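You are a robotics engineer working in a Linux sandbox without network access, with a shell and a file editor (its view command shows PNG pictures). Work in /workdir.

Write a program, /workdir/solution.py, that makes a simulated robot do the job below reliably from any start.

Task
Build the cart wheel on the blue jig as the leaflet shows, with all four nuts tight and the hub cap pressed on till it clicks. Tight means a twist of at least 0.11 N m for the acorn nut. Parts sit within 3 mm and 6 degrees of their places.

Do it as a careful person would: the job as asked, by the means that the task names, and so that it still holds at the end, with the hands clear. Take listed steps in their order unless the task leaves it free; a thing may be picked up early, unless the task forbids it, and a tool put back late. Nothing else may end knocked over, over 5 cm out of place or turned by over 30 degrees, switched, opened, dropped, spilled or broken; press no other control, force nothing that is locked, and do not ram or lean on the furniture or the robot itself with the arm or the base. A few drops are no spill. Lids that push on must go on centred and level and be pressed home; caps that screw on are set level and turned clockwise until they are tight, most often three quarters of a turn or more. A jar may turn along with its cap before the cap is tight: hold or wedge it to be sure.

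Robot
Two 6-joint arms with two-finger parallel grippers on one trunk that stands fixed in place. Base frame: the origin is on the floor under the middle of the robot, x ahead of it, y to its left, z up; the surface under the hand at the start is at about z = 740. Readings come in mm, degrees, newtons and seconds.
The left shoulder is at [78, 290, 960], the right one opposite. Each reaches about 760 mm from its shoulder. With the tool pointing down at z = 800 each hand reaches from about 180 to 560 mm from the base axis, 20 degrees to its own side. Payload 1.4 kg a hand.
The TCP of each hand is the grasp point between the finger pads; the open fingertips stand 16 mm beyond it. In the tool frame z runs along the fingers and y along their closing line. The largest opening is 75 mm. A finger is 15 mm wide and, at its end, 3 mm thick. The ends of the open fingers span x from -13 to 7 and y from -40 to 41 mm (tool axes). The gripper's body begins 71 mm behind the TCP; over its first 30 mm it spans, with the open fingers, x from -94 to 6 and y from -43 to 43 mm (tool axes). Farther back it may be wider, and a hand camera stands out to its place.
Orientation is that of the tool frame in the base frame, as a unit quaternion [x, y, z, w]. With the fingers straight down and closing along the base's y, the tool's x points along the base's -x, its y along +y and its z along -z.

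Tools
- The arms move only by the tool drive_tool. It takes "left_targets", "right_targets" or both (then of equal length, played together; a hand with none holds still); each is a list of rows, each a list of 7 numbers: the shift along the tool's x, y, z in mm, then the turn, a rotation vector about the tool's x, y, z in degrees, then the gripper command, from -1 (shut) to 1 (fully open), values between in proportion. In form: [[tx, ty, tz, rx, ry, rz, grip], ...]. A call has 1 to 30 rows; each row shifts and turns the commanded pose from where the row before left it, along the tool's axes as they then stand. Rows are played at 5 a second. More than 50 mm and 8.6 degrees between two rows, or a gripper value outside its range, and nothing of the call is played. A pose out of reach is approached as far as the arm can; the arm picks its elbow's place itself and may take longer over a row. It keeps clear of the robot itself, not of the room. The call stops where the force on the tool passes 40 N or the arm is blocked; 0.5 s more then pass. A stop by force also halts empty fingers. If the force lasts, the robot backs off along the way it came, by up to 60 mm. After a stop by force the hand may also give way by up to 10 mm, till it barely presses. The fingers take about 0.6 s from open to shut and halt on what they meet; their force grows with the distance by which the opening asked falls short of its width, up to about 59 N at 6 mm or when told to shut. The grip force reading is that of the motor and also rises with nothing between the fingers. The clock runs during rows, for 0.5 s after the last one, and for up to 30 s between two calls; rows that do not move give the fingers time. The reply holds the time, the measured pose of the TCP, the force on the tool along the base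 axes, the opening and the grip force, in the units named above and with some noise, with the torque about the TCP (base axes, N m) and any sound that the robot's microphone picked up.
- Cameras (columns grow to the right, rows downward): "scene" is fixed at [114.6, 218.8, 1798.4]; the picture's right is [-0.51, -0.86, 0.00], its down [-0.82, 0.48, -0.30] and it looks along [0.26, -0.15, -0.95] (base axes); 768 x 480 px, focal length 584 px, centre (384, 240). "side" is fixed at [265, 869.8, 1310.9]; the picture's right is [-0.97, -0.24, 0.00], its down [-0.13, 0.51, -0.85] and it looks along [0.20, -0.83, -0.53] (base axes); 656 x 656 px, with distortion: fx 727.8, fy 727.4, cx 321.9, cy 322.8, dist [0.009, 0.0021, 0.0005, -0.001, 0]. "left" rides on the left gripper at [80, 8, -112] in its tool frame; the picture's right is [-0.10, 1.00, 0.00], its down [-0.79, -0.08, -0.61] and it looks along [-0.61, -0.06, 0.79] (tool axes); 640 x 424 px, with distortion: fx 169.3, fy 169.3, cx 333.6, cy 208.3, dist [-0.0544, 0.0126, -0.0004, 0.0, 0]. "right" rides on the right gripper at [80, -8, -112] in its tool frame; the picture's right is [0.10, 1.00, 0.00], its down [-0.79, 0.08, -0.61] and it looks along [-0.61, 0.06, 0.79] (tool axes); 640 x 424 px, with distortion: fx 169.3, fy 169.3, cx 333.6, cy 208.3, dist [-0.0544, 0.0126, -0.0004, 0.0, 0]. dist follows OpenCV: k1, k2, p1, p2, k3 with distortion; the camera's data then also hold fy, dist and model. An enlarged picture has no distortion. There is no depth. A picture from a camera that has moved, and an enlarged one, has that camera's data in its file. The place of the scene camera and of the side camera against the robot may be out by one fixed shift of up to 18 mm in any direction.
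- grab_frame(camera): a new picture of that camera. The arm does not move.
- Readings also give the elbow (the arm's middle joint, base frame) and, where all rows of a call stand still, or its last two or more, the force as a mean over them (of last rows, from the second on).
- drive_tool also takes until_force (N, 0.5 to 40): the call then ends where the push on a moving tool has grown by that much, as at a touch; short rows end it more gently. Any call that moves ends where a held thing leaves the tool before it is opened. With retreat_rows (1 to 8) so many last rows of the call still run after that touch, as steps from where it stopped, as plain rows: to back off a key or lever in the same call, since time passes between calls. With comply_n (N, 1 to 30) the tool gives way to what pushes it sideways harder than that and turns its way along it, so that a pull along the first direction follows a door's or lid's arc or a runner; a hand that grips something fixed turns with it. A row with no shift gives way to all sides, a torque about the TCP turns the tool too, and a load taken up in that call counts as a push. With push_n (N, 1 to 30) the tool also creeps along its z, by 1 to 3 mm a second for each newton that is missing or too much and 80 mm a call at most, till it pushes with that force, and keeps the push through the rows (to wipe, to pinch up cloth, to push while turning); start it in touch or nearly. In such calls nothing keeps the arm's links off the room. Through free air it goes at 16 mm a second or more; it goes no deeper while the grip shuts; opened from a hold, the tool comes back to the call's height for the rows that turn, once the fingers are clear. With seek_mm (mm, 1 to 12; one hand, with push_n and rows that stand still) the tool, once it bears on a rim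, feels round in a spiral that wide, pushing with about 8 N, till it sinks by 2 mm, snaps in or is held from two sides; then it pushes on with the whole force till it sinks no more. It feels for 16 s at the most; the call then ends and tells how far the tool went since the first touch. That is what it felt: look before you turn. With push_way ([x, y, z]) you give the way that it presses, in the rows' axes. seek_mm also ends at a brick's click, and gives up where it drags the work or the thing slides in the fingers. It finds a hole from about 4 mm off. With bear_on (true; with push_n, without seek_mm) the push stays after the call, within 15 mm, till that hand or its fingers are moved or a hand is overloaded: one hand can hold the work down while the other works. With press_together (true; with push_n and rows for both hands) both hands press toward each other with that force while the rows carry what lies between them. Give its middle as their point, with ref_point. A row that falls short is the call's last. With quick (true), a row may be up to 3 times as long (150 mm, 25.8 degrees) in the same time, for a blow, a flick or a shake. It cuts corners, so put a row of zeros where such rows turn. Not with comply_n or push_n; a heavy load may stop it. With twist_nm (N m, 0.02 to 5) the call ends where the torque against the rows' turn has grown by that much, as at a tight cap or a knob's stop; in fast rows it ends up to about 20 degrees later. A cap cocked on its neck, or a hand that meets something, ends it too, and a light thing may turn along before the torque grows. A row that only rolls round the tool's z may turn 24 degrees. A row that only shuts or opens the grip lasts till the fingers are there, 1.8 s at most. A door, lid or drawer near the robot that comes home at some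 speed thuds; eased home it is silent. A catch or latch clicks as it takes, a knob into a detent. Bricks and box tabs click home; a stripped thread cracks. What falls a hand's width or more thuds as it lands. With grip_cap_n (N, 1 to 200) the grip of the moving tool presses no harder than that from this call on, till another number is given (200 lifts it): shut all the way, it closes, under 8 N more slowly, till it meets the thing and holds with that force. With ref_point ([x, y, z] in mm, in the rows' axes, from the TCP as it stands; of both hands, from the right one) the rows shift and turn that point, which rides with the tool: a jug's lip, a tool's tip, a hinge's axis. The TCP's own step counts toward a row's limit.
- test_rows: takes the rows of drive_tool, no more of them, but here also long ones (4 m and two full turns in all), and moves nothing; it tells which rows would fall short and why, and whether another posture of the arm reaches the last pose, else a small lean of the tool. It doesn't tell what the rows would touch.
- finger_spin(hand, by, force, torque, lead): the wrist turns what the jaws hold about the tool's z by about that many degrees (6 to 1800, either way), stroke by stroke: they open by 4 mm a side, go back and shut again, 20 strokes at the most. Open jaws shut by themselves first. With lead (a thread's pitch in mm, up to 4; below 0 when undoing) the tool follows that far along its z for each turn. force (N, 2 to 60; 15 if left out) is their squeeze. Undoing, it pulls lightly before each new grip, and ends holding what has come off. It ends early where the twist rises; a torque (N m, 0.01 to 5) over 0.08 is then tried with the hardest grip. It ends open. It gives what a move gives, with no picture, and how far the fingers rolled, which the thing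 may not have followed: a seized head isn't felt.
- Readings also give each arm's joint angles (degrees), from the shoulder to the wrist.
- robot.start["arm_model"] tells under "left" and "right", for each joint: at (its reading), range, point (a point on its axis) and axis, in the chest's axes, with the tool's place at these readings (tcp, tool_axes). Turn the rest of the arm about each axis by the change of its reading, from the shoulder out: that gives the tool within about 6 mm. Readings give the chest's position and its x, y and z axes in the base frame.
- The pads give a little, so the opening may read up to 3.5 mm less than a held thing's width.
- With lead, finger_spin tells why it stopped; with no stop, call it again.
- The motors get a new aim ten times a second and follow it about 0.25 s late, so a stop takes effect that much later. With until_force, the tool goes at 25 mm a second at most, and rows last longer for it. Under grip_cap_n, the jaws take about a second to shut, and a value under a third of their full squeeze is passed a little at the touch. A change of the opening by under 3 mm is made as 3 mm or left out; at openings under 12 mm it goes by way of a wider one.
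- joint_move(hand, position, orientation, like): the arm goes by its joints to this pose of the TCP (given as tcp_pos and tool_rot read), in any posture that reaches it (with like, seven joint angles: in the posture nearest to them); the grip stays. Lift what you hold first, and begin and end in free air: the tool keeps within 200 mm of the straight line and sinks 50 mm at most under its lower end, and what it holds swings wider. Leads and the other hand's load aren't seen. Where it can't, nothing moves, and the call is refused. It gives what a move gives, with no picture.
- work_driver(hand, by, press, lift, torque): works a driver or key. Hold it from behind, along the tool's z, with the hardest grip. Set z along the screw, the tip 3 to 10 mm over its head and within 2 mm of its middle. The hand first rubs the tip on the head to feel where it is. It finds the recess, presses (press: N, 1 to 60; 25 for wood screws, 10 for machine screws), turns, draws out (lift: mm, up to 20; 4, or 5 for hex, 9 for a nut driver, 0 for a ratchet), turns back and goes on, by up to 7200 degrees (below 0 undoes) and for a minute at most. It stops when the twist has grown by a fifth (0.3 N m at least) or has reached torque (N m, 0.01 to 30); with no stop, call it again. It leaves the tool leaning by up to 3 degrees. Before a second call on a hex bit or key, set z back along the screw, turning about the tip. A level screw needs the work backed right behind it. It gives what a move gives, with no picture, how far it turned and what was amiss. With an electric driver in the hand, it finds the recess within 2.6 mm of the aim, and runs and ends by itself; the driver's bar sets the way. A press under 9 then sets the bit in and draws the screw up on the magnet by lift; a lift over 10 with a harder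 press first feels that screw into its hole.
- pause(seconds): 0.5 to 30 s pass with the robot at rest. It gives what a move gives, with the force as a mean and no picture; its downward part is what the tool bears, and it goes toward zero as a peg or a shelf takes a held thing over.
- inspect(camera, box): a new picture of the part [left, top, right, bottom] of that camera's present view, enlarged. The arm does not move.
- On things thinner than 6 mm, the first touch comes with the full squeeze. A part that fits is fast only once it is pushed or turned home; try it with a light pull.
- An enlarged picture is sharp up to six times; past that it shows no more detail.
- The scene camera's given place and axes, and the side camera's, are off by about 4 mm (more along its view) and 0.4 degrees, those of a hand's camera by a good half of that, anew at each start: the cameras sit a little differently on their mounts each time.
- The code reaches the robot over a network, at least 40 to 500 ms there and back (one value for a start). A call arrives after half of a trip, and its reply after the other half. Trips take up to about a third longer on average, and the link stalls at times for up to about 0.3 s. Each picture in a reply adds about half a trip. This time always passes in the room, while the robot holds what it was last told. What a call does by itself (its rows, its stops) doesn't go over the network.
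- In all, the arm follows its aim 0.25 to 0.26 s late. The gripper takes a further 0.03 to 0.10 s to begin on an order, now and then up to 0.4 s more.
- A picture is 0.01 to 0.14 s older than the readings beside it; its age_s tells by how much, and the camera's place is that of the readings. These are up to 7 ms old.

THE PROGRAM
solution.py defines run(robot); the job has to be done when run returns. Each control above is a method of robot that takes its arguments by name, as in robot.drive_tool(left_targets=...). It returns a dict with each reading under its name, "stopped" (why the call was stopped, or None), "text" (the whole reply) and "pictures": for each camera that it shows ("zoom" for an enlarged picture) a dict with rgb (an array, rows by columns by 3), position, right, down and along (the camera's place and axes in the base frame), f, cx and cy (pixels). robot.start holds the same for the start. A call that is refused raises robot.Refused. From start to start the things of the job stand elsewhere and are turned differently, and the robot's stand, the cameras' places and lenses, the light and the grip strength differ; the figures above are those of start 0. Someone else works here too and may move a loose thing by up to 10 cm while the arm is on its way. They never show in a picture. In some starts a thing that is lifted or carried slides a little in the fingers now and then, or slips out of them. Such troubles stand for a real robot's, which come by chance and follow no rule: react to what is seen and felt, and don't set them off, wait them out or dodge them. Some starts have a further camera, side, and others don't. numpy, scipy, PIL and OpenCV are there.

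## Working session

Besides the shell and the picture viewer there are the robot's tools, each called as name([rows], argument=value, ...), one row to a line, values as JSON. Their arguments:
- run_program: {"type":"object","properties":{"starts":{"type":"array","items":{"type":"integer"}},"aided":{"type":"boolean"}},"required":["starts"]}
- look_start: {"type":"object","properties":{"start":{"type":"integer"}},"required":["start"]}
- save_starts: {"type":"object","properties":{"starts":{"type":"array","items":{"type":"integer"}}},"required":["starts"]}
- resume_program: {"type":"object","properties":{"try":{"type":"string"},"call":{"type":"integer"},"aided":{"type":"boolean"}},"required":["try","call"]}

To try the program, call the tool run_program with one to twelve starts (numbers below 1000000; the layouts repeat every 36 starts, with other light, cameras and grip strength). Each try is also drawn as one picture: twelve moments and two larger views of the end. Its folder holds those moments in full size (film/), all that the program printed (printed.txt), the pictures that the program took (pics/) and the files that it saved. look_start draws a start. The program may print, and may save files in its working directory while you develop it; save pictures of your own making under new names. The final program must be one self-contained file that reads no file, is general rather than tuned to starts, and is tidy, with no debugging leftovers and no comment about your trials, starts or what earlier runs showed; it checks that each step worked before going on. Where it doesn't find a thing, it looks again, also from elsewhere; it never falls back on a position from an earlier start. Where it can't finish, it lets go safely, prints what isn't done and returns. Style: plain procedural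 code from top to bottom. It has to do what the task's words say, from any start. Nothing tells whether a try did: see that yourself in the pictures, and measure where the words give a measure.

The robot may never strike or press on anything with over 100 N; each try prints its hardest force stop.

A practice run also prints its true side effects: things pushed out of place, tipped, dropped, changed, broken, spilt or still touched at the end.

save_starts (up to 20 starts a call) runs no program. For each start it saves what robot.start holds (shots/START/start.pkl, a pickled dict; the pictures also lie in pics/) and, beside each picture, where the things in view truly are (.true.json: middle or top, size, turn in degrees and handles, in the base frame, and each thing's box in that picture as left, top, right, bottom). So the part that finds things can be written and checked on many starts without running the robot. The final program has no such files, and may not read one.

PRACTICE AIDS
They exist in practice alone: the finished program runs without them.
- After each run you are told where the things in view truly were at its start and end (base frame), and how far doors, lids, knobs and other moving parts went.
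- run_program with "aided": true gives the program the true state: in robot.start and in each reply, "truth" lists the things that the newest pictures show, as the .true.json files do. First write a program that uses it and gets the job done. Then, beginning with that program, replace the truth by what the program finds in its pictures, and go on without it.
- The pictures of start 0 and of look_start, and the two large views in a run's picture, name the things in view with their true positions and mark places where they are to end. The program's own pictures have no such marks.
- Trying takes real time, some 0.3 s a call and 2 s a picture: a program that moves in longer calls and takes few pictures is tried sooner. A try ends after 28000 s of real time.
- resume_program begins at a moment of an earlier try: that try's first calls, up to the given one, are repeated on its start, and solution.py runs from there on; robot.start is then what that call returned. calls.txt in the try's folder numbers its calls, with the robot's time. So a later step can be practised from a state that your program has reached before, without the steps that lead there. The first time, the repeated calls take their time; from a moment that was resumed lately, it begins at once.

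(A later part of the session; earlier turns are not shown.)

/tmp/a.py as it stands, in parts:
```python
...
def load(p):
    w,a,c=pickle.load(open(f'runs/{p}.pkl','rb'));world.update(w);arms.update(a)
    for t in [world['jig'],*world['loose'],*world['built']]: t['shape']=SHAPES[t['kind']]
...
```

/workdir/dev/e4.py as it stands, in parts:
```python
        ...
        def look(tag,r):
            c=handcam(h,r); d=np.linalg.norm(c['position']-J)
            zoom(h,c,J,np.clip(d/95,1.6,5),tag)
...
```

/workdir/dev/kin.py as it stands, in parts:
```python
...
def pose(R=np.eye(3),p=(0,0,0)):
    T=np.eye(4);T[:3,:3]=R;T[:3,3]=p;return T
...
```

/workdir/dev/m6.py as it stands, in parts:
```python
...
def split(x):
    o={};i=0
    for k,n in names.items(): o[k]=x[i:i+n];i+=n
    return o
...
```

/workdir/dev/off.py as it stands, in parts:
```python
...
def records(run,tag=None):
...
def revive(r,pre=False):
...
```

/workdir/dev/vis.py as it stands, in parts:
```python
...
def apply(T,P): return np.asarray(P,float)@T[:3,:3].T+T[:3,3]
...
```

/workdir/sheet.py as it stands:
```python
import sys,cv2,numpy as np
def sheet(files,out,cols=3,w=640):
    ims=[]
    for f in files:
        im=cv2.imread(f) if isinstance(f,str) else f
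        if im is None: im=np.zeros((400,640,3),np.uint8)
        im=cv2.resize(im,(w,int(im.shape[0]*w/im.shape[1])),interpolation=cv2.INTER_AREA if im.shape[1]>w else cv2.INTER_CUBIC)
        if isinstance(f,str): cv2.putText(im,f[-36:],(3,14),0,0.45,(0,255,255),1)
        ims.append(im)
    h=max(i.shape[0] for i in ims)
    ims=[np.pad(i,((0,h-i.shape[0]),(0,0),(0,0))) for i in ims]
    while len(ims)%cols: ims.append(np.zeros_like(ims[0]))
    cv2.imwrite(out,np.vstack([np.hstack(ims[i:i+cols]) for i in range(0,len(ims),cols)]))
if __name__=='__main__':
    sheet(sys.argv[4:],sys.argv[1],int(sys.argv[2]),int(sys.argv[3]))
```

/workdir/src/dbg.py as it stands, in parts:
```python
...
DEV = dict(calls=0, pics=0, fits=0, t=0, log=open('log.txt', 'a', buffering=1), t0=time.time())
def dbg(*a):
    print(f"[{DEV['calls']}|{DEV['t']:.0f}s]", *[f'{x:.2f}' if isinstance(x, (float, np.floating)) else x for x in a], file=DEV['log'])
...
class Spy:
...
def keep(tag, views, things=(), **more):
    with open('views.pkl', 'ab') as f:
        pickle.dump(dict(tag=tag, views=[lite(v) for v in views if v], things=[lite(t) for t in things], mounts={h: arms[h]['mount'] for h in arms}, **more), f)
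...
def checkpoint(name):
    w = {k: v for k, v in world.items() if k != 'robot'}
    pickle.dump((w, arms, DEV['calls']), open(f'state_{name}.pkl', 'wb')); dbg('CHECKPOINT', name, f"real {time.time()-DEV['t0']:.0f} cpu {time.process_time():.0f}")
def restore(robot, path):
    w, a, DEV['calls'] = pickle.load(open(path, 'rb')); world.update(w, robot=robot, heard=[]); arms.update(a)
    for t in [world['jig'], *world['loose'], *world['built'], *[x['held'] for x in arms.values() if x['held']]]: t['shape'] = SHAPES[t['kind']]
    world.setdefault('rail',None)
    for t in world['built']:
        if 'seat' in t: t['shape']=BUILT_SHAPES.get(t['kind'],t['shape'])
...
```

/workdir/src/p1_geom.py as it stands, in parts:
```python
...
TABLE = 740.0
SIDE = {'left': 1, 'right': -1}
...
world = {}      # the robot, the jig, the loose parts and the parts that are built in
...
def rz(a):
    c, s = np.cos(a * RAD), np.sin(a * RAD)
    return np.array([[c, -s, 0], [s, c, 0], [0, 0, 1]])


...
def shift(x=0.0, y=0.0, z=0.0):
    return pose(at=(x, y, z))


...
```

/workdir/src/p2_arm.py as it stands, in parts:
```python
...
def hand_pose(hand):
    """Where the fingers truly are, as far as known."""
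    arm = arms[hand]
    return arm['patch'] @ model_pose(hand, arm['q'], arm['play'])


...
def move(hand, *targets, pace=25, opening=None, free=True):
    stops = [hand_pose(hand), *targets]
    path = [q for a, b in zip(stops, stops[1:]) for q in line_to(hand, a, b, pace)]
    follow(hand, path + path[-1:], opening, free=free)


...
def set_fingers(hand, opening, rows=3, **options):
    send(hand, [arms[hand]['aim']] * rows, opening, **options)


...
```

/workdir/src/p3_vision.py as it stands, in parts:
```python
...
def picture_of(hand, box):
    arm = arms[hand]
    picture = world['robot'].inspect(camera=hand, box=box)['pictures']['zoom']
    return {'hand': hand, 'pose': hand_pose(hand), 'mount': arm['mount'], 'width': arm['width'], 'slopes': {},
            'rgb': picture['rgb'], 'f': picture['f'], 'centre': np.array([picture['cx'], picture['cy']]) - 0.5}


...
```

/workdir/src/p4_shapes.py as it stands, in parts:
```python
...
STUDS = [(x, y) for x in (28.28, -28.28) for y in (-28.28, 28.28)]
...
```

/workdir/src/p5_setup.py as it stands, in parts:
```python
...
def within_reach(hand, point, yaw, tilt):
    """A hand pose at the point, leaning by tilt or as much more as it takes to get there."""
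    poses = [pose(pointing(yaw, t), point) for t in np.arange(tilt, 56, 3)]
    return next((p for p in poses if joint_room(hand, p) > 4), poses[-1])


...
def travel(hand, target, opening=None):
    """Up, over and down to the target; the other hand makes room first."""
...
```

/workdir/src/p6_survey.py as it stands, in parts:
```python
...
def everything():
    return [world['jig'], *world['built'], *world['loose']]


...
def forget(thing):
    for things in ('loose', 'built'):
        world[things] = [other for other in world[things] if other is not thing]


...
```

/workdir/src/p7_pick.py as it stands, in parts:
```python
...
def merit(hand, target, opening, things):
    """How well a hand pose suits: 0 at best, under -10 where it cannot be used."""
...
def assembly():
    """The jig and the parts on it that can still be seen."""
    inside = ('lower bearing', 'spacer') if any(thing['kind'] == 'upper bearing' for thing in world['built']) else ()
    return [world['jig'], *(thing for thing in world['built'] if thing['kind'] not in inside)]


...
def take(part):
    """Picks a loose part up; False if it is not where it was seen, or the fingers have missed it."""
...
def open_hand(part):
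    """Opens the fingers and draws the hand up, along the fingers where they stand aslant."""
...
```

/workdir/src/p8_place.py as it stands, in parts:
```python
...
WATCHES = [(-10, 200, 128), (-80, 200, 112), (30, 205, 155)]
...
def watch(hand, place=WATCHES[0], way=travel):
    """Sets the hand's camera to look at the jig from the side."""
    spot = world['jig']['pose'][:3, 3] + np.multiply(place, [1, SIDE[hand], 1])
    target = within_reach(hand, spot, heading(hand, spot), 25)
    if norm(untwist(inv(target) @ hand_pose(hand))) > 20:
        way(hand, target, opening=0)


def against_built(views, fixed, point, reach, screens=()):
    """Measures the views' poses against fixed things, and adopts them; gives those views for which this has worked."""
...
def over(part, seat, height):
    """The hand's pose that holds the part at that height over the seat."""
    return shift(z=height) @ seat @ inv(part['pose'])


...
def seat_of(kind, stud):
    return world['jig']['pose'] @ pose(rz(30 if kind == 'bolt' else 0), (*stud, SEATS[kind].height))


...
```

```bash
cd /workdir && W=200 ./lg 061_start1028 | awk '/STEP 13/,0' | grep -v '>>' | head -70; python - <<'E'
import pickle
for r in ('061_start1028','061_start70','061_start69'):
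    print(r, pickle.load(open(f'runs/{r}/state_trouble.pkl','rb'))[2])
E
```

```text
[700|921s] STEP 13 ('washer', (-28.28, 28.28))
[700|921s] grasp washer ((-6.194177164187073), 'left', (33.35388056934505), 48, 0)
[702|928s] find_again failed 0.16
[705|932s] identify [636.94 146.53 759.] [('seal', 0.18, 80), ('spacer', 0.1, 60), ('washer', 0.24, 34)]
[708|935s] identify [636.63 142.72 759.] [('seal', 0.23, 85), ('spacer', 0.15, 66), ('washer', 0.32, 36)]
[715|945s] identify [636.7 139. 759.] [('seal', 0.21, 77), ('spacer', 0.19, 60), ('washer', 0.42, 34)]
[717|949s] identify [636.7 139. 759.] [('seal', 0.14, 135), ('spacer', 0.12, 108), ('washer', 0.27, 56)]
[722|956s] identify [630.59 132.68 759.] [('seal', 0.13, 72), ('spacer', 0.18, 58), ('washer', 0.3, 32)]
[758|1021s] on wheel [(array([588., -1., 795.]), 0.55, 25), (array([484., -21., 787.]), 0.79, 22), (array([484., -21., 787.]), 0.79, 22)]
[762|1026s] on wheel []
[766|1033s] on wheel [(array([586., -4., 795.]), 0.5, 21)]
[769|1037s] identify [654.51 145.39 742.] [('seal', 0.2, 77), ('spacer', 0.14, 60), ('washer', 0.37, 32)]
[773|1044s] identify [630.5 133.25 759.] [('seal', 0.16, 71), ('spacer', 0.2, 58), ('washer', 0.28, 32)]
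[782|1065s] identify [638.18 141.71 759.] [('seal', 0.22, 83), ('spacer', 0.13, 65), ('washer', 0.26, 36)]
[795|1083s] identify [636.89 143.8 759.] [('seal', 0.17, 79), ('spacer', 0.16, 65), ('washer', 0.29, 34)]
[821|1124s] on wheel [(array([586., -4., 795.]), 0.61, 31), (array([589., -1., 795.]), 0.52, 25), (array([484., -21., 787.]), 0.85, 20), (array([484., -21., 787.]), 0.85, 20), (array([539., -32., 787.
[825|1130s] on wheel [(array([585., -5., 795.]), 0.73, 11), (array([585., -5., 795.]), 0.73, 11)]
[829|1136s] on wheel [(array([586., -5., 795.]), 0.53, 21), (array([586., -4., 795.]), 0.55, 22)]
[832|1140s] identify [653.41 144.06 742.] [('seal', 0.16, 74), ('spacer', 0.16, 60), ('washer', 0.36, 32)]
[836|1148s] identify [629.25 133.16 759.] [('seal', 0.13, 73), ('spacer', 0.17, 58), ('washer', 0.34, 32)]
[845|1168s] identify [637.55 142.89 759.] [('seal', 0.21, 82), ('spacer', 0.09, 66), ('washer', 0.34, 36)]
[858|1186s] identify [633.16 145.46 759.] [('seal', 0.18, 79), ('spacer', 0.13, 65), ('washer', 0.35, 34)]
[884|1227s] on wheel [(array([484., -21., 787.]), 0.76, 21), (array([484., -21., 787.]), 0.76, 21), (array([542., -26., 787.]), 1.0, 8)]
[888|1233s] on wheel [(array([588., -2., 795.]), 0.7, 16), (array([586., -4., 795.]), 0.64, 14)]
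[892|1239s] on wheel [(array([543., 31., 787.]), 0.62, 5), (array([543., 31., 787.]), 0.62, 5)]
[895|1242s] identify [652.97 144.55 742.] [('seal', 0.19, 77), ('spacer', 0.23, 60), ('washer', 0.34, 32)]
[899|1250s] identify [632.16 132.62 759.] [('seal', 0.19, 71), ('spacer', 0.2, 58), ('washer', 0.3, 32)]
[908|1271s] identify [636.64 142.11 759.] [('seal', 0.21, 83), ('spacer', 0.18, 65), ('washer', 0.19, 36)]
[921|1289s] identify [636.56 144.97 759.] [('seal', 0.19, 79), ('spacer', 0.14, 60), ('washer', 0.28, 34)]
[943|1321s] TROUBLE no washer was found
[943|1321s] CHECKPOINT trouble real 1587 cpu 89
the washer has slipped out of the fingers
the washer has slipped out of the fingers
TROUBLE 13 Trouble('no washer was found')
061_start1028 943
061_start70 1346
061_start69 1272
```

```bash
cd /workdir && W=220 ./lg 061_start70 | awk '/STEP 11/,0' | grep -v 'identify' | head -70
```

```text
[606|739s] STEP 11 ('washer', (28.28, 28.28))
[606|739s] grasp washer ((-7.087663597545916), 'left', (-55.395040791487205), 48, 0)
[608|745s] find_again washer 0.86 68 [4.48 -1.59 -3.89 0.01 -0.16 -0.]
[608|745s] grasp washer ((-7.155187413504571), 'left', (-55.395040791487205), 48, 0)
[613|750s] find_again washer 0.84 62 [-0.06 0.97 2.04 0.04 0.11 0.]
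[617|754s] find_again washer 0.84 62 [-0.67 -0.16 -0.94 0.03 0.13 -0.]
[623|760s] at grasp [0.14 0.4 1.66]
[625|764s] closed 17.70 [0.4 0.84 2.64] [3.6 0.6 -0.5]
[627|766s] in hand 17.70 0.90 46 [0.57 -0.91 2.1 0.27 0.17 0.01] [1. 0.1 -2.4]
[629|771s] ASIDE [514.75 502.96 740. 0. 0. 24.05] 261 -2.25 [-24.85 43.7 102.95 -3.51 88.04 -2.15]
[632|779s] touch 4 0.99
[638|787s] grasp washer ((-6.160030539562891), 'left', (25), 42, 0)
[640|791s] find_again washer 0.86 70 [-1.07 -2.07 -2.16 0.34 0.08 0.]
[640|791s] grasp washer ((-6.154411104919671), 'left', (25), 42, 0)
[642|794s] find_again washer 0.88 69 [0.27 -0.16 0.79 0.38 0.2 -0.]
[645|796s] find_again washer 0.83 70 [0.03 0.09 0.77 0.27 0.26 0.]
[649|800s] find_again washer 0.92 70 [-0.49 -0.13 -0.73 0.46 0.57 0.]
[649|800s] landed [1.06 -0.3 -0.18]
[649|800s] at grasp [1.06 -0.3 -0.18]
[650|802s] closed 16.70 [0.73 -1.23 0.04] [-3. -0.7 3.5]
[652|804s] in hand 16.70 0.90 57 [0.46 0.25 0.8 0.03 -0.27 -0.] [-1.4 0.2 -4.5]
[653|810s] >> stopped in row 27 (left hand): the held thing left the tool; the commanded pose is now the measured one
[653|810s] SLIP [534.98 53.1 831.03]
[657|814s] sight 395 [('upp', 0.78, 183), ('whi', 0.98, 175), ('was', 0.31, 51)] [0. -0. 0. 0. -0. -0.] [1.12 0.06 0.8] [0.78 -0.94 1.3]
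[660|816s] sight 397 [('upp', 0.82, 192), ('whi', 0.99, 193), ('was', 0.34, 48)] [0. -0. 0. 0. -0. -0.] [0.15 0.1 0.] [0.31 0.08 -0.17]
[663|819s] sight 399 [('upp', 0.81, 171), ('whi', 0.98, 160), ('was', 0.34, 42)] [0. -0. 0. 0. -0. -0.] [-0.1 -0.13 0.06] [-0.56 0.6 -1.02]
[666|821s] sight 401 [('upp', 0.82, 180), ('whi', 1.0, 175), ('was', 0.36, 50)] [0. -0. 0. 0. -0. -0.] [0.12 0.02 0.03] [0.2 0.05 0.2]
[666|821s] RESTS washer [0.47 2.54 43.73 -0.04 0.21 0.23] 0.36
[669|824s] on wheel [(array([535., 57., 787.]), 0.62, 16), (array([535., 57., 787.]), 0.53, 19)]
[673|829s] on wheel [(array([579., 23., 795.]), 0.57, 18), (array([579., 23., 795.]), 0.57, 18)]
[677|835s] on wheel []
[725|914s] grasp washer ((-6.5355525690712755), 'left', (-55.395040791487205), 48, 0)
[727|919s] find_again washer 0.95 64 [6.63 -1.25 -2.15 0.37 0.17 0.]
[727|919s] grasp washer ((-6.714998022178618), 'left', (-55.395040791487205), 48, 0)
[729|922s] find_again washer 0.79 66 [-0.07 -0.7 -0.49 -0.52 -0.03 0.]
[731|923s] find_again washer 0.82 62 [0.1 0.59 -0.09 -0.46 -0.39 -0.]
[737|930s] at grasp [0.52 -0.14 1.52]
[739|934s] closed 17.00 [0.46 -0.4 1.28] [-2.7 -0.7 -0.5]
[741|936s] in hand 17.00 0.88 43 [0.77 -1.14 1.01 0.1 0.01 0.] [0.4 -0.1 -1.8]
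[743|941s] ASIDE [389.44 148.82 740. 0. 0. -24.65] 262 -2.25 [23.59 24.57 140.39 -21.71 88.05 -2.15]
[744|945s] >> heard: thud
[744|945s] >> stopped in row 11 (left hand): the held thing left the tool; the commanded pose is now the measured one
[792|1017s] grasp washer ((-7.652704749654747), 'left', (-25), 24, 0)
[794|1023s] find_again washer 0.88 67 [1. -2.49 -1.44 -0.03 -0.02 0.]
[794|1023s] grasp washer ((-7.478947333932539), 'left', (-20), 24, 0)
[796|1025s] find_again washer 0.89 76 [0.67 -0.79 0.49 0.07 0.04 0.]
[798|1027s] find_again washer 0.96 78 [-0.22 0.09 0.2 0.1 0.09 0.]
[801|1030s] find_again washer 0.93 80 [-0.64 0.26 0.04 0.09 0.16 0.]
[801|1030s] landed [0.25 -0.13 0.6]
[801|1030s] at grasp [0.25 -0.13 0.6]
[802|1032s] closed 16.70 [0.08 -0.22 0.61] [-3.3 0.6 8.8]
[804|1034s] in hand 16.70 0.93 66 [0.17 -0.09 -0.33 -0.03 -0.05 0.] [0.3 0. -3.5]
[808|1043s] sight 466 [('upp', 0.68, 191), ('whi', 0.97, 187), ('was', 0.92, 51)] [0. -0.02 -0. 0.05 0.12 -0.] [-0.25 0.35 -0.23] [-1.85 0.4 -1.47]
[811|1046s] sight 468 [('upp', 0.7, 206), ('whi', 0.94, 245), ('was', 0.94, 50)] [-0.05 0.03 -0.04 0.02 0.08 -0.] [0.19 0.14 0.29] [0.3 0.22 0.28]
[811|1046s] line 0 6.78 [0.13 0.31 0.78 -0.26 -0.44 0.]
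[814|1048s] sight 470 [('upp', 0.69, 205), ('whi', 0.94, 259), ('was', 0.93, 51)] [-0.06 0.02 0.08 0.23 0.62 -0.] [-0.26 -0.09 -0.25] [0.02 0.1 0.17]
[814|1048s] enter [1.36 -0.39 14.52 0.31 0.24 -0.19] [-0.2 0.8 3.5]
[817|1052s] sight 472 [('upp', 0.71, 207), ('whi', 0.96, 256), ('was', 0.9, 50)] [-0.05 -0. 0.14 0.52 1.45 -0.] [-0.35 0.09 -0.1] [-0.08 -0.02 0.32]
[817|1052s] enter [3.78 -1.68 10.56 1.22 0.96 -0.19] [-2.7 0.6 4.7]
[820|1054s] sight 474 [('upp', 0.66, 203), ('whi', 0.95, 278), ('was', 0.93, 40)] [-0.14 0.08 0.06 0.25 0.75 -0.] [0.7 -0.32 0.76] [-0.05 -0.06 -0.09]
[823|1058s] line 3 -1.67 [-0.8 0.1 -3.67 1.12 1.14 0.01]
[825|1058s] sight 476 [('upp', 0.71, 203), ('whi', 0.96, 281), ('was', 0.94, 39)] [0.04 0. -0.01 -0.01 -0. 0.] [0.23 0.28 0.13] [0.28 0.09 0.1]
[828|1061s] line 3 -1.41 [-0.84 0.25 -3.41 1.06 1.26 0.01]
[830|1061s] sight 478 [('upp', 0.69, 203), ('whi', 0.95, 282), ('was', 0.9, 40)] [0.01 -0.01 -0.04 -0.01 -0.01 0.] [-0.09 0.07 0.07] [0.11 0.09 0.12]
[832|1064s] line 2 -1.39 [-0.42 0.04 -3.39 1. 1.1 0.01]
[834|1064s] sight 480 [('upp', 0.72, 203), ('whi', 0.97, 274), ('was', 0.96, 43)] [-0.05 0. 0.02 -0.01 -0.03 0.] [0.01 -0. -0.35] [0.05 -0.08 0.08]
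[834|1064s] line 0 -1.05 [-0.68 0.22 -3.05 1. 1.1 0.01]
[837|1066s] sight 482 [('upp', 0.69, 203), ('whi', 0.96, 282), ('was', 0.89, 38)] [-0.07 0.04 0.09 0.13 0.36 -0.] [-0.4 0.04 -0.46] [0.05 0.03 0.12]
[837|1066s] enter [-1.25 0.53 8.61 1.32 1.48 0.76] [-2.8 0.6 0.8]
[840|1070s] sight 484 [('upp', 0.65, 204), ('whi', 0.96, 273), ('was', 0.94, 31)] [-0.02 0.02 -0.1 -0.44 -1.18 0.] [-0.18 0.11 0.1] [-0.02 0.13 0.13]
```

```bash
cd /workdir && W=230 ./lg 061_start69 | awk '/CHECKPOINT cal/,/CHECKPOINT s/' | grep -v '>>' | grep "nut\|missing" | cut -c1-210 | head -50; echo ......; W=230 ./lg 061_start69 | awk '/STEP 18/,0' | grep -v '>>\|sight' | head -40
```

```text
[50|76s] identify [394.52 453.17 750.] [('lower bearing', 0.71, 79), ('upper bearing', 0.79, 100), ('nut', 0.41, 41), ('bolt', 0.47, 42)]
[51|76s] identify [340.41 127.87 752.] [('lower bearing', 0.15, 92), ('upper bearing', 0.15, 106), ('nut', 0.31, 54), ('bolt', 0.81, 44)]
[52|76s] identify [384.13 -19.2 752.] [('lower bearing', 0.2, 73), ('upper bearing', 0.19, 97), ('nut', 0.41, 41), ('bolt', 0.83, 42)]
[53|76s] identify [417.92 64.27 752.] [('lower bearing', 0.28, 78), ('upper bearing', 0.25, 88), ('nut', 0.5, 42), ('bolt', 0.84, 41)]
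[54|76s] identify [396.05 453.81 752.] [('lower bearing', 0.75, 79), ('upper bearing', 0.85, 100), ('nut', 0.52, 42), ('bolt', 0.44, 42)]
[55|76s] identify [290.72 135.82 752.] [('lower bearing', 0.16, 96), ('upper bearing', 0.13, 112), ('nut', 0.26, 58), ('bolt', 0.37, 44)]
[56|76s] identify [415.93 251.09 752.] [('lower bearing', 0.22, 54), ('upper bearing', 0.22, 56), ('nut', 0.42, 28), ('bolt', 0.3, 35)]
[57|76s] identify [284.76 207.37 752.] [('lower bearing', 0.17, 81), ('upper bearing', 0.17, 83), ('nut', 0.27, 60), ('bolt', 0.35, 48)]
[58|76s] identify [469.59 145.76 752.] [('lower bearing', 0.13, 80), ('upper bearing', 0.43, 33), ('nut', 0.23, 56), ('bolt', 0.29, 42)]
[59|76s] identify [634.54 179.54 752.] [('lower bearing', 0.19, 74), ('upper bearing', 0.22, 98), ('nut', 0.22, 37), ('bolt', 0.19, 41)]
[60|76s] identify [392.52 497.17 750.] [('lower bearing', 0.6, 74), ('upper bearing', 0.55, 94), ('nut', 0.42, 37), ('bolt', 0.31, 42)]
[61|76s] identify [420.52 79.17 750.] [('lower bearing', 0.23, 57), ('upper bearing', 0.19, 99), ('nut', 0.24, 42), ('bolt', 0.43, 44)]
[62|76s] identify [436.52 143.17 750.] [('lower bearing', 0.2, 91), ('upper bearing', 0.18, 114), ('nut', 0.28, 57), ('bolt', 0.26, 41)]
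[63|76s] identify [536.52 149.17 750.] [('lower bearing', 0.16, 74), ('upper bearing', 0.12, 101), ('nut', 0.19, 42), ('bolt', 0.21, 46)]
[65|87s] identify [392.52 497.17 750.] [('lower bearing', 0.81, 156), ('upper bearing', 0.36, 209), ('nut', 0.35, 96), ('bolt', 0.39, 82)]
[67|94s] identify [469.59 145.76 752.] [('lower bearing', 0.09, 154), ('upper bearing', 0.11, 206), ('nut', 0.2, 90), ('bolt', 0.2, 47)]
[69|98s] identify [420.52 79.17 750.] [('lower bearing', 0.2, 150), ('upper bearing', 0.14, 163), ('nut', 0.17, 78), ('bolt', 0.34, 65)]
[71|103s] identify [415.93 251.09 752.] [('lower bearing', 0.0, 0), ('upper bearing', 0.18, 14), ('nut', 0.6, 14), ('bolt', 0.3, 4)]
[77|106s] identify [489.63 -67.45 752.] [('lower bearing', 0.14, 83), ('upper bearing', 0.14, 106), ('nut', 0.37, 42), ('bolt', 0.67, 41)]
[78|106s] identify [577.07 -258.25 752.] [('lower bearing', 0.2, 83), ('upper bearing', 0.18, 105), ('nut', 0.69, 42), ('bolt', 0.41, 43)]
[79|106s] identify [618.81 -317.87 752.] [('lower bearing', 0.13, 47), ('upper bearing', 0.13, 79), ('nut', 0.32, 42), ('bolt', 0.21, 42)]
[80|106s] identify [453.85 -305.95 752.] [('lower bearing', 0.17, 91), ('upper bearing', 0.18, 110), ('nut', 0.53, 58), ('bolt', 0.47, 44)]
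[81|106s] identify [384.29 -45.59 752.] [('lower bearing', 0.15, 70), ('upper bearing', 0.13, 86), ('nut', 0.21, 43), ('bolt', 0.8, 42)]
[82|106s] identify [565.15 -373.52 752.] [('lower bearing', 0.21, 78), ('upper bearing', 0.18, 100), ('nut', 0.46, 43), ('bolt', 0.43, 42)]
[83|106s] identify [312.74 -379.48 752.] [('lower bearing', 0.15, 86), ('upper bearing', 0.08, 109), ('nut', 0.23, 45), ('bolt', 0.33, 44)]
[84|106s] identify [298.83 -152.91 752.] [('lower bearing', 0.09, 96), ('upper bearing', 0.11, 106), ('nut', 0.27, 59), ('bolt', 0.38, 45)]
[85|106s] identify [296.84 -190.67 752.] [('lower bearing', 0.13, 109), ('upper bearing', 0.11, 104), ('nut', 0.24, 54), ('bolt', 0.25, 50)]
[87|116s] identify [453.85 -305.95 752.] [('lower bearing', 0.2, 151), ('upper bearing', 0.14, 197), ('nut', 0.76, 93), ('bolt', 0.36, 69)]
[89|121s] identify [565.15 -373.52 752.] [('lower bearing', 0.17, 156), ('upper bearing', 0.14, 197), ('nut', 0.82, 94), ('bolt', 0.4, 66)]
[115|160s] missing [] [('tyr', (454.0), (285.0)), ('bol', (340.0), (127.0)), ('bol', (386.0), (-27.0)), ('bol', (420.0), (62.0)), ('upp', (397.0), (457.0)), ('low', (398.0), (511.0)), ('nut', (415.0), (246.0)),
......
```

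```bash
cd /workdir && cat > dev/ident.py <<'E'
# statistics of identify results in the first survey, against the truth at the start
import re,glob,ast,collections,sys
import numpy as np
rows=collections.defaultdict(list)
for f in sorted(glob.glob('runs/0[56]*/log.txt')):
    for l in open(f):
        if 'CHECKPOINT s' in l: break
        if ' identify ' in l:
            try: tr=ast.literal_eval(l[l.index('[(',10):].replace('np.float64',''))
            except Exception: continue
            b=max(tr,key=lambda t:t[1])
            if b[1]>0.5: rows[b[0]].append((b[1],b[2],f.split('/')[1]))
for k,v in rows.items():
    c=np.array([x[1] for x in v]);m=np.array([x[0] for x in v])
    print(k,len(v),'count pct',np.percentile(c,[0,1,2,5,25,50]).round(),'match pct',np.percentile(m,[0,2,5,25,50]).round(2),sorted(v,key=lambda x:x[1])[:4])
E
python dev/ident.py
```

```text
tyre 42 count pct [158. 159. 160. 168. 174. 183.] match pct [0.92 0.93 0.93 0.95 0.96] [(0.95, 158, '052_start39'), (0.98, 160, '053_start75'), (0.99, 168, '058_start112'), (1.0, 168, '058_start115')]
upper bearing 52 count pct [91. 92. 93. 93. 97. 99.] match pct [0.76 0.77 0.8  0.84 0.88] [(0.82, 91, '058_start125'), (0.85, 93, '052_start52'), (0.87, 93, '053_start72'), (0.8, 93, '061_start1042')]
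lower bearing 46 count pct [44. 54. 65. 72. 75. 79.] match pct [0.6  0.7  0.77 0.81 0.85] [(0.93, 44, '061_start1041'), (0.85, 67, '058_start115'), (0.71, 72, '058_start110'), (0.85, 73, '052_start39')]
washer 175 count pct [16. 24. 29. 29. 30. 30.] match pct [0.53 0.55 0.66 0.77 0.83] [(0.78, 16, '061_start1028'), (0.86, 23, '061_start1038'), (0.84, 25, '061_start1042'), (0.83, 29, '052_start37')]
bolt 254 count pct [10. 25. 28. 41. 42. 43.] match pct [0.51 0.53 0.56 0.7  0.79] [(0.51, 10, '052_start41'), (0.62, 16, '061_start1042'), (0.7, 24, '061_start34'), (1.0, 26, '052_start48')]
red rim half 42 count pct [193. 194. 195. 197. 212. 216.] match pct [0.79 0.81 0.81 0.88 0.91] [(0.87, 193, '053_start75'), (0.86, 196, '052_start39'), (0.93, 197, '053_start90'), (0.86, 198, '058_start126')]
white rim half 42 count pct [234. 239. 244. 266. 305. 330.] match pct [0.87 0.88 0.89 0.92 0.93] [(0.93, 234, '052_start52'), (0.93, 246, '058_start125'), (0.92, 265, '052_start53'), (0.94, 284, '052_start55')]
seal 43 count pct [38. 54. 71. 77. 80. 85.] match pct [0.91 0.92 0.92 0.95 0.97] [(1.0, 38, '052_start55'), (0.99, 77, '061_start1028'), (0.96, 77, '061_start1035'), (0.92, 78, '058_start112')]
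nut 222 count pct [11. 31. 35. 37. 43. 57.] match pct [0.51 0.51 0.53 0.61 0.7 ] [(0.73, 11, '061_start34'), (0.6, 14, '061_start69'), (0.81, 31, '058_start110'), (0.84, 33, '061_start33')]
spacer 43 count pct [ 8.  9. 10. 13. 52. 56.] match pct [0.69 0.8  0.85 0.92 0.94] [(1.0, 8, '052_start41'), (1.0, 10, '053_start77'), (0.92, 13, '058_start113'), (0.94, 16, '052_start45')]
cap 46 count pct [25. 26. 27. 28. 49. 52.] match pct [0.53 0.55 0.56 0.94 1.  ] [(1.0, 25, '061_start1043'), (1.0, 27, '058_start119'), (1.0, 28, '052_start41'), (1.0, 29, '053_start72')]
fallen spacer 7 count pct [70. 70. 70. 71. 73. 73.] match pct [0.68 0.69 0.7  0.76 0.84] [(0.84, 70, '054_start85'), (0.87, 73, '054_start85'), (0.77, 73, '054_start85'), (0.68, 73, '054_start85')]
```

```bash
cd /workdir && grep -n STEP runs/061_start69/log.txt | tail -3; W=230 ./lg 061_start69 | awk '/STEP 14/,0' | grep -v '>>\|sight\|stroke\|line\|enter' | sed "s/('lower bearing', [0-9.]*, [0-9]*), ('upper bearing', [0-9.]*, [0-9]*), //" | grep -v "identify.*'nut', 0.[0-3].*fallen nut', 0.[0-3]" | cut -c1-170 | head -70
```

```text
483:[779|1000s] STEP 13 ('washer', (-28.28, 28.28))
518:[846|1091s] STEP 14 ('nut', (28.28, -28.28))
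625:[1117|1534s] STEP 15 ('nut', (28.28, 28.28))
[846|1091s] STEP 14 ('nut', (28.28, -28.28))
[849|1095s] WASHER True [0.72 -0.3 -0.18 -0.03 -0.27 -71.47] 0.89 21
[849|1095s] grasp nut ((0.1034034938595969), 'left', (-9.547025336822074), 30, 0)
[851|1098s] find_again failed 0.04
[858|1103s] identify [625.78 152.36 752.] [('nut', 0.49, 37), ('bolt', 0.33, 41), ('fallen nut', 0.61, 51)]
[864|1124s] identify [488.81 154.1 752.] [('nut', 0.18, 21), ('bolt', 0.13, 22), ('fallen nut', 0.75, 8)]
[867|1129s] WASHER True [0.77 -0.44 -0.15 -0.24 0.1 -71.47] 0.86 21
[867|1129s] grasp nut ((-0.4189329018937198), 'right', (0.42196927796089767), 36, 0)
[869|1133s] find_again nut 0.78 109 [0.4 -0.47 -1.32 -0.38 0.14 0.94]
[869|1133s] grasp nut ((-0.4804674992193865), 'right', (1.3603349636732531), 36, 0)
[871|1136s] find_again nut 0.80 124 [-0.27 0.59 -0.34 -0.47 -0.18 0.32]
[873|1138s] find_again nut 0.75 128 [0.35 0.47 -0.09 -0.46 -0.05 0.26]
[874|1140s] at grasp [0.25 -0.12 0.08]
[875|1141s] closed 12.90 [-0.99 -0.12 -0.12] [-1.3 -0.4 2.5]
[877|1143s] in hand 12.90 0.66 77 [-0.12 0.01 -0.87 0.06 0.15 -0.23] [0.2 -0.3 -3.4]
[895|1166s] pulled 80 20 [-0.3 -0.21 6.98 -0.23 0.52 -60.87]
[903|1175s] RESTS nut [-0.31 -0.06 6.71 -0.2 0.47 0.6] 0.78
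[903|1175s] plan ((-0.11386739722552908), 'left', 30, (-10), (-70))
[911|1188s] nut 6.65 [0.02 0.19 6.59 0.23 0.2 0.89] 0.79
[943|1241s] nut 5.52 [-0.05 -0.13 5.53 -0.34 -1.19 -148.13] 0.85
[973|1288s] nut 4.49 [-0.01 -0.15 4.5 -0.96 -0.92 -148.94] 0.84
[997|1330s] nut 3.45 [0.03 0.22 3.45 -0.54 -0.14 -147.02] 0.83
[1023|1374s] nut 2.38 [0.08 0.09 2.36 -0.56 -0.54 -147.6] 0.77
[1045|1411s] lifted False
[1052|1418s] nut 1.44 [0.24 0.27 1.34 -0.49 0.04 -148.85] 0.81
[1086|1478s] nut 0.32 [0.89 -0.67 0.45 0.22 -1.01 -148.66] 0.75
[1113|1527s] nut -0.42 [-0.19 -0.52 -0.32 -0.46 -0.91 -148.34] 0.89
[1116|1532s] lifted True
[1117|1534s] CHECKPOINT 15 real 2346 cpu 113
[1117|1534s] STEP 15 ('nut', (28.28, 28.28))
[1120|1537s] WASHER True [-0.55 0.35 -0.16 -0.21 -0.26 -41.58] 0.91 22
[1120|1537s] grasp fallen nut ((-38.13398506572392), 'left', (-80.51982079546343), 42, 0)
[1122|1543s] find_again failed 0.35
[1125|1557s] on wheel []
[1129|1566s] on wheel [(array([568., 63., 787.]), 0.55, 49), (array([481., 90., 787.]), 0.56, 34)]
[1133|1575s] on wheel [(array([542., 41., 787.]), 0.5, 27)]
[1169|1625s] identify [604.92 160.56 752.] [('nut', 0.0, 0), ('bolt', 0.0, 0), ('fallen nut', 0.4, 21)]
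[1180|1658s] identify [767.81 229.76 752.] [('nut', 0.42, 42), ('bolt', 0.39, 41), ('fallen nut', 0.48, 41)]
[1181|1658s] identify [708.26 277.41 752.] [('nut', 0.25, 58), ('bolt', 0.25, 48), ('fallen nut', 0.42, 53)]
[1188|1658s] identify [553.41 152.34 752.] [('nut', 0.33, 18), ('bolt', 0.16, 33), ('fallen nut', 0.52, 27)]
[1190|1673s] identify [553.41 152.34 752.] [('nut', 0.91, 11), ('bolt', 0.78, 9), ('fallen nut', 0.87, 11)]
[1194|1682s] UNSURE [('left', 0.8219271898269653, 399), ('right', 0.1261892318725586, 424)]
[1194|1682s] WASHER True [-0.31 0.43 -0.5 -0.2 0.1 -41.58] 0.88 17
[1194|1682s] grasp nut ((-33.475260591719206), 'left', (-72.06825458098254), 54, 0)
[1196|1688s] find_again failed 0.17
[1199|1695s] on wheel []
[1203|1704s] on wheel [(array([558., 35., 787.]), 0.52, 27)]
[1207|1713s] on wheel []
[1212|1719s] identify [466.14 149.24 752.] [('nut', 0.4, 29), ('bolt', 0.2, 31), ('fallen nut', 0.13, 29)]
[1214|1719s] identify [654.82 141.3 752.] [('nut', 0.19, 49), ('bolt', 0.28, 44), ('fallen nut', 0.46, 64)]
[1228|1751s] identify [665.46 149.5 752.] [('nut', 0.18, 41), ('bolt', 0.24, 41), ('fallen nut', 0.4, 41)]
[1237|1779s] identify [768.18 229. 752.] [('nut', 0.4, 42), ('bolt', 0.34, 41), ('fallen nut', 0.46, 41)]
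[1265|1815s] identify [433.38 137.36 752.] [('nut', 0.38, 42), ('bolt', 0.35, 21), ('fallen nut', 0.42, 64)]
[1268|1826s] identify [433.38 137.36 752.] [('nut', 0.22, 77), ('bolt', 0.3, 82), ('fallen nut', 0.59, 30)]
[1272|1836s] WASHER True [-0.46 0.46 -0.07 -0.29 0.26 -41.58] 0.96 23
[1272|1836s] grasp fallen nut ((-55.924366367209586), 'left', (-87.19397887461167), 54, 0)
[1272|1836s] TROUBLE no hand can take the fallen nut
[1272|1836s] CHECKPOINT trouble real 2765 cpu 281
TROUBLE 15 Trouble('no hand can take the fallen nut')
```

```bash
cd /workdir && cat build.sh && cp -r src /tmp/src_061 && cat > dev/strayexp.py <<'E'
DROPS=0
def run(robot):
    restore(Spy(robot),f'/workdir/runs/{FROM}.pkl')
    rng=np.random.default_rng(int(world['jig']['pose'][0,3]*1000))
    J=world['jig']['pose']
    for k in range(4):
        for _ in range(3):
            ws=[t for t in world['loose'] if t['kind']=='washer']
            if not ws: break
            w=min(ws,key=lambda t:t['pose'][2,3]); w['seat']=seat_of('washer',STUDS[0])
            try:
                if not take(w): continue
                h=w['holder']
                if k==3 and w['home'][2,3]>TABLE+8:
                    move(h,shift(*(world['rail'][:3,:3]@[rng.choice([-1,1])*rng.uniform(6,12),0,-8]))@hand_pose(h),pace=6)
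                else:
                    r,z=[(rng.uniform(25,50),85),(rng.uniform(55,85),75),(rng.choice([21,56]),70),(30,80)][k]
                    a=rng.uniform(20,200)
                    spot=J[:3,3]+rz(a*SIDE[h])@[r,0,z]
                    t=max((over(w,pose(rz(y),spot),0) for y in range(0,360,10)),key=lambda p:merit(h,p,30,assembly()))
                    travel(h,t)
                set_fingers(h,34)
            except Slip: pass
            open_hand(w); forget(w); break
    seen={}
    def see():
        for t in DEV.get('truth',[]):
            if 'washer' in str(t.get('name',t)): seen[str(t.get('name'))]=t
    hub=apply(J,(0,0,45))
    for place in WATCHES:
        for hand in SIDE: watch(hand,place)
        V=[]
        for hand in SIDE: V.append(look(hand,hub,280)); see()
        V=against_built([v for v in V if v],assembly(),hub,8); keep('watch',V,everything())
    for hand,x,y,tilt in (('left',520,20,25),('left',540,170,22),('left',600,280,30)):
        travel(hand,within_reach(hand,(x,y*SIDE[hand],TABLE+225),0,tilt),75)
        keep('wide',[picture_of(hand,[90,0,550,305])],everything()); see()
    dbg(DEV.get('truth'))
    for n,t in seen.items():
        dbg('TRUTH',t)
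    pickle.dump(seen,open('seen.pkl','wb'))
    checkpoint('dropped')
E
cat > ex <<'E'
#!/bin/bash
# ex SCRIPT run/state
cd /workdir; (echo "FROM='$2'"; cat dev/$1.py) > /tmp/e.py; ./build.sh /tmp/e.py
python -c "import pickle;print('call',pickle.load(open('runs/$2.pkl','rb'))[2])"
E
chmod +x ex; ./ex strayexp 061_start70/state_10
```

```text
#!/bin/bash
# build.sh [experiment.py]
cd /workdir; cat src/p[0-9]*.py src/dbg.py "$@" > solution.py; python -m py_compile solution.py
call 546
```

resume_program(try="061_start70", call=546, aided=true)

```text
start 70: the program ran to its end; ended at 815 s after 104 calls; force stops 0; side effects: none; picture: runs/062_start70/film.png
truly, at the start (base frame, mm): red rim half middle [420.0, -176.0, 766.0], turned -79.0 degrees; white rim half middle [590.0, -210.0, 748.0], turned -90.0 degrees; ribbed cart tire middle [458.0, 270.0, 761.0], turned -100.0 degrees; flanged bearing middle [356.0, 452.0, 746.0], turned -63.0 degrees; flanged bearing middle [495.0, 468.0, 746.0], turned -17.0 degrees; brass spacer middle [630.0, 400.0, 754.0], turned -100.0 degrees; orange dust seal middle [472.0, -308.0, 744.0], turned -86.0 degrees; rim bolt middle [428.0, 121.0, 751.0], turned -81.0 degrees; yellow zinc washer middle [652.0, 314.0, 758.0], turned -87.0 degrees; rim bolt middle [404.0, 62.0, 751.0], turned -86.0 degrees; yellow zinc washer middle [655.0, 272.0, 758.0], turned -87.0 degrees; rim bolt middle [418.0, -50.0, 751.0], turned -113.0 degrees; yellow zinc washer middle [657.0, 230.0, 758.0], turned -87.0 degrees; rim bolt middle [334.0, 1.0, 751.0], turned -124.0 degrees; yellow zinc washer middle [660.0, 188.0, 758.0], turned -87.0 degrees; acorn nut middle [406.0, -302.0, 751.0], turned -23.0 degrees
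truly, at the end (base frame, mm): red rim half middle [510.0, 25.0, 778.0], turned -90.0 degrees; white rim half middle [509.0, 25.0, 793.0], turned -90.0 degrees; ribbed cart tire middle [509.0, 25.0, 776.0], turned -93.0 degrees; flanged bearing middle [510.0, 25.0, 760.0], turned -140.0 degrees; flanged bearing middle [510.0, 25.0, 801.0], turned -67.0 degrees; brass spacer middle [510.0, 25.0, 780.0], turned -145.0 degrees; orange dust seal middle [472.0, -308.0, 744.0], turned -86.0 degrees; rim bolt middle [481.0, 53.0, 788.0], turned -30.0 degrees; yellow zinc washer middle [533.0, 49.0, 796.0], turned -15.0 degrees; rim bolt middle [538.0, 53.0, 788.0], turned -90.0 degrees; yellow zinc washer middle [453.0, 76.0, 800.0], turned -47.0 degrees; rim bolt middle [481.0, -4.0, 788.0], turned -90.0 degrees; yellow zinc washer middle [465.0, 26.0, 789.0], turned -59.0 degrees; rim bolt middle [538.0, -4.0, 788.0], turned -150.0 degrees; yellow zinc washer middle [642.0, 187.0, 754.0], turned -83.0 degrees; acorn nut middle [406.0, -302.0, 751.0], turned -23.0 degrees
```

```bash
cd /workdir && grep -v "^\[.*find_again\|grasp" runs/062_start70/log.txt | tail -12 | cut -c1-700; ls runs/062_start70/pics | tail -20; python - <<'E'
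exec(open('dev/off.py').read())
ims=[]
for r in records('062_start70'):
    if r['tag'] in('watch','wide'):
        V,T=revive(r)
        ims+=[v['rgb'][::-1,::-1,::-1].copy() for v in V]
sheet(ims,'v/a.png',3,560)
E
```

```text
[560|676s] closed 17.00 [0.49 0.41 1.84] [ 1.3 -0.2  0.5]
[562|678s] in hand 17.00 0.89 45 [ 0.83 -1.2   1.27 -0.82 -0.58 -0.02] [-0.1  0.2 -3.1]
[582|714s] closed 17.00 [0.49 0.37 1.79] [1.  0.5 0. ]
[584|715s] in hand 17.00 0.77 43 [ 1.98 -2.82  0.1  -0.99 -0.68 -0.  ] [-1.   0.9 -2.6]
[604|747s] closed 18.00 [0.41 0.43 2.4 ] [ 0.3 -0.1 -0.4]
[606|749s] in hand 18.00 0.94 48 [-0.31  0.32  0.46 -0.21 -0.22 -0.  ] [-1.6  0.6 -2.2]
[626|781s] closed 17.30 [0.81 0.39 1.82] [ 1.9 -0.1 -0.4]
[628|783s] in hand 17.30 0.93 46 [-0.14  0.16  1.02  0.02 -0.03  0.  ] [-0.5  0.4 -2.7]
[650|815s] [{'name': 'red rim half', 'centre': [510.0, 25.0, 778.0], 'size': [140.0, 140.0, 53.0], 'yaw': -90.0, 'tilt': 0, 'foot_top_z': [752.0, 805.0]}, {'name': 'white rim half', 'centre': [509.0, 25.0, 793.0], 'size': [140.0, 140.0, 16.0], 'yaw': -90.0, 'tilt': 0, 'foot_top_z': [785.0, 800.0]}, {'name': 'ribbed cart tire', 'centre': [509.0, 25.0, 776.0], 'size': [206.0, 206.0, 42.0], 'yaw': -93.0, 'tilt': 0, 'foot_top_z': [755.0, 797.0]}, {'name': 'flanged bearing', 'centre': [510.0, 25.0, 760.0], 'size': [33.0, 33.0, 12.0], 'yaw': -140.0, 'tilt': 0, 'foot_top_z': [754.0, 766.0]}, {'name': 'flanged bearing', 'centre': [510.0, 25.0, 801.0], 'size': [33.0, 33.0, 12.0], 'yaw': -67.0, 'tilt'
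[650|815s] TRUTH {'name': 'yellow zinc washer', 'centre': [642.0, 187.0, 754.0], 'size': [19.0, 19.0, 3.0], 'yaw': -83.0, 'tilt': 30, 'foot_top_z': [747.0, 761.0]}
[650|815s] CHECKPOINT dropped real 872 cpu 8
679_zoom.json
679_zoom.png
686_zoom.json
686_zoom.png
687_zoom.json
687_zoom.png
691_zoom.json
691_zoom.png
692_zoom.json
692_zoom.png
695_zoom.json
695_zoom.png
696_zoom.json
696_zoom.png
698_zoom.json
698_zoom.png
700_zoom.json
700_zoom.png
702_zoom.json
702_zoom.png
```

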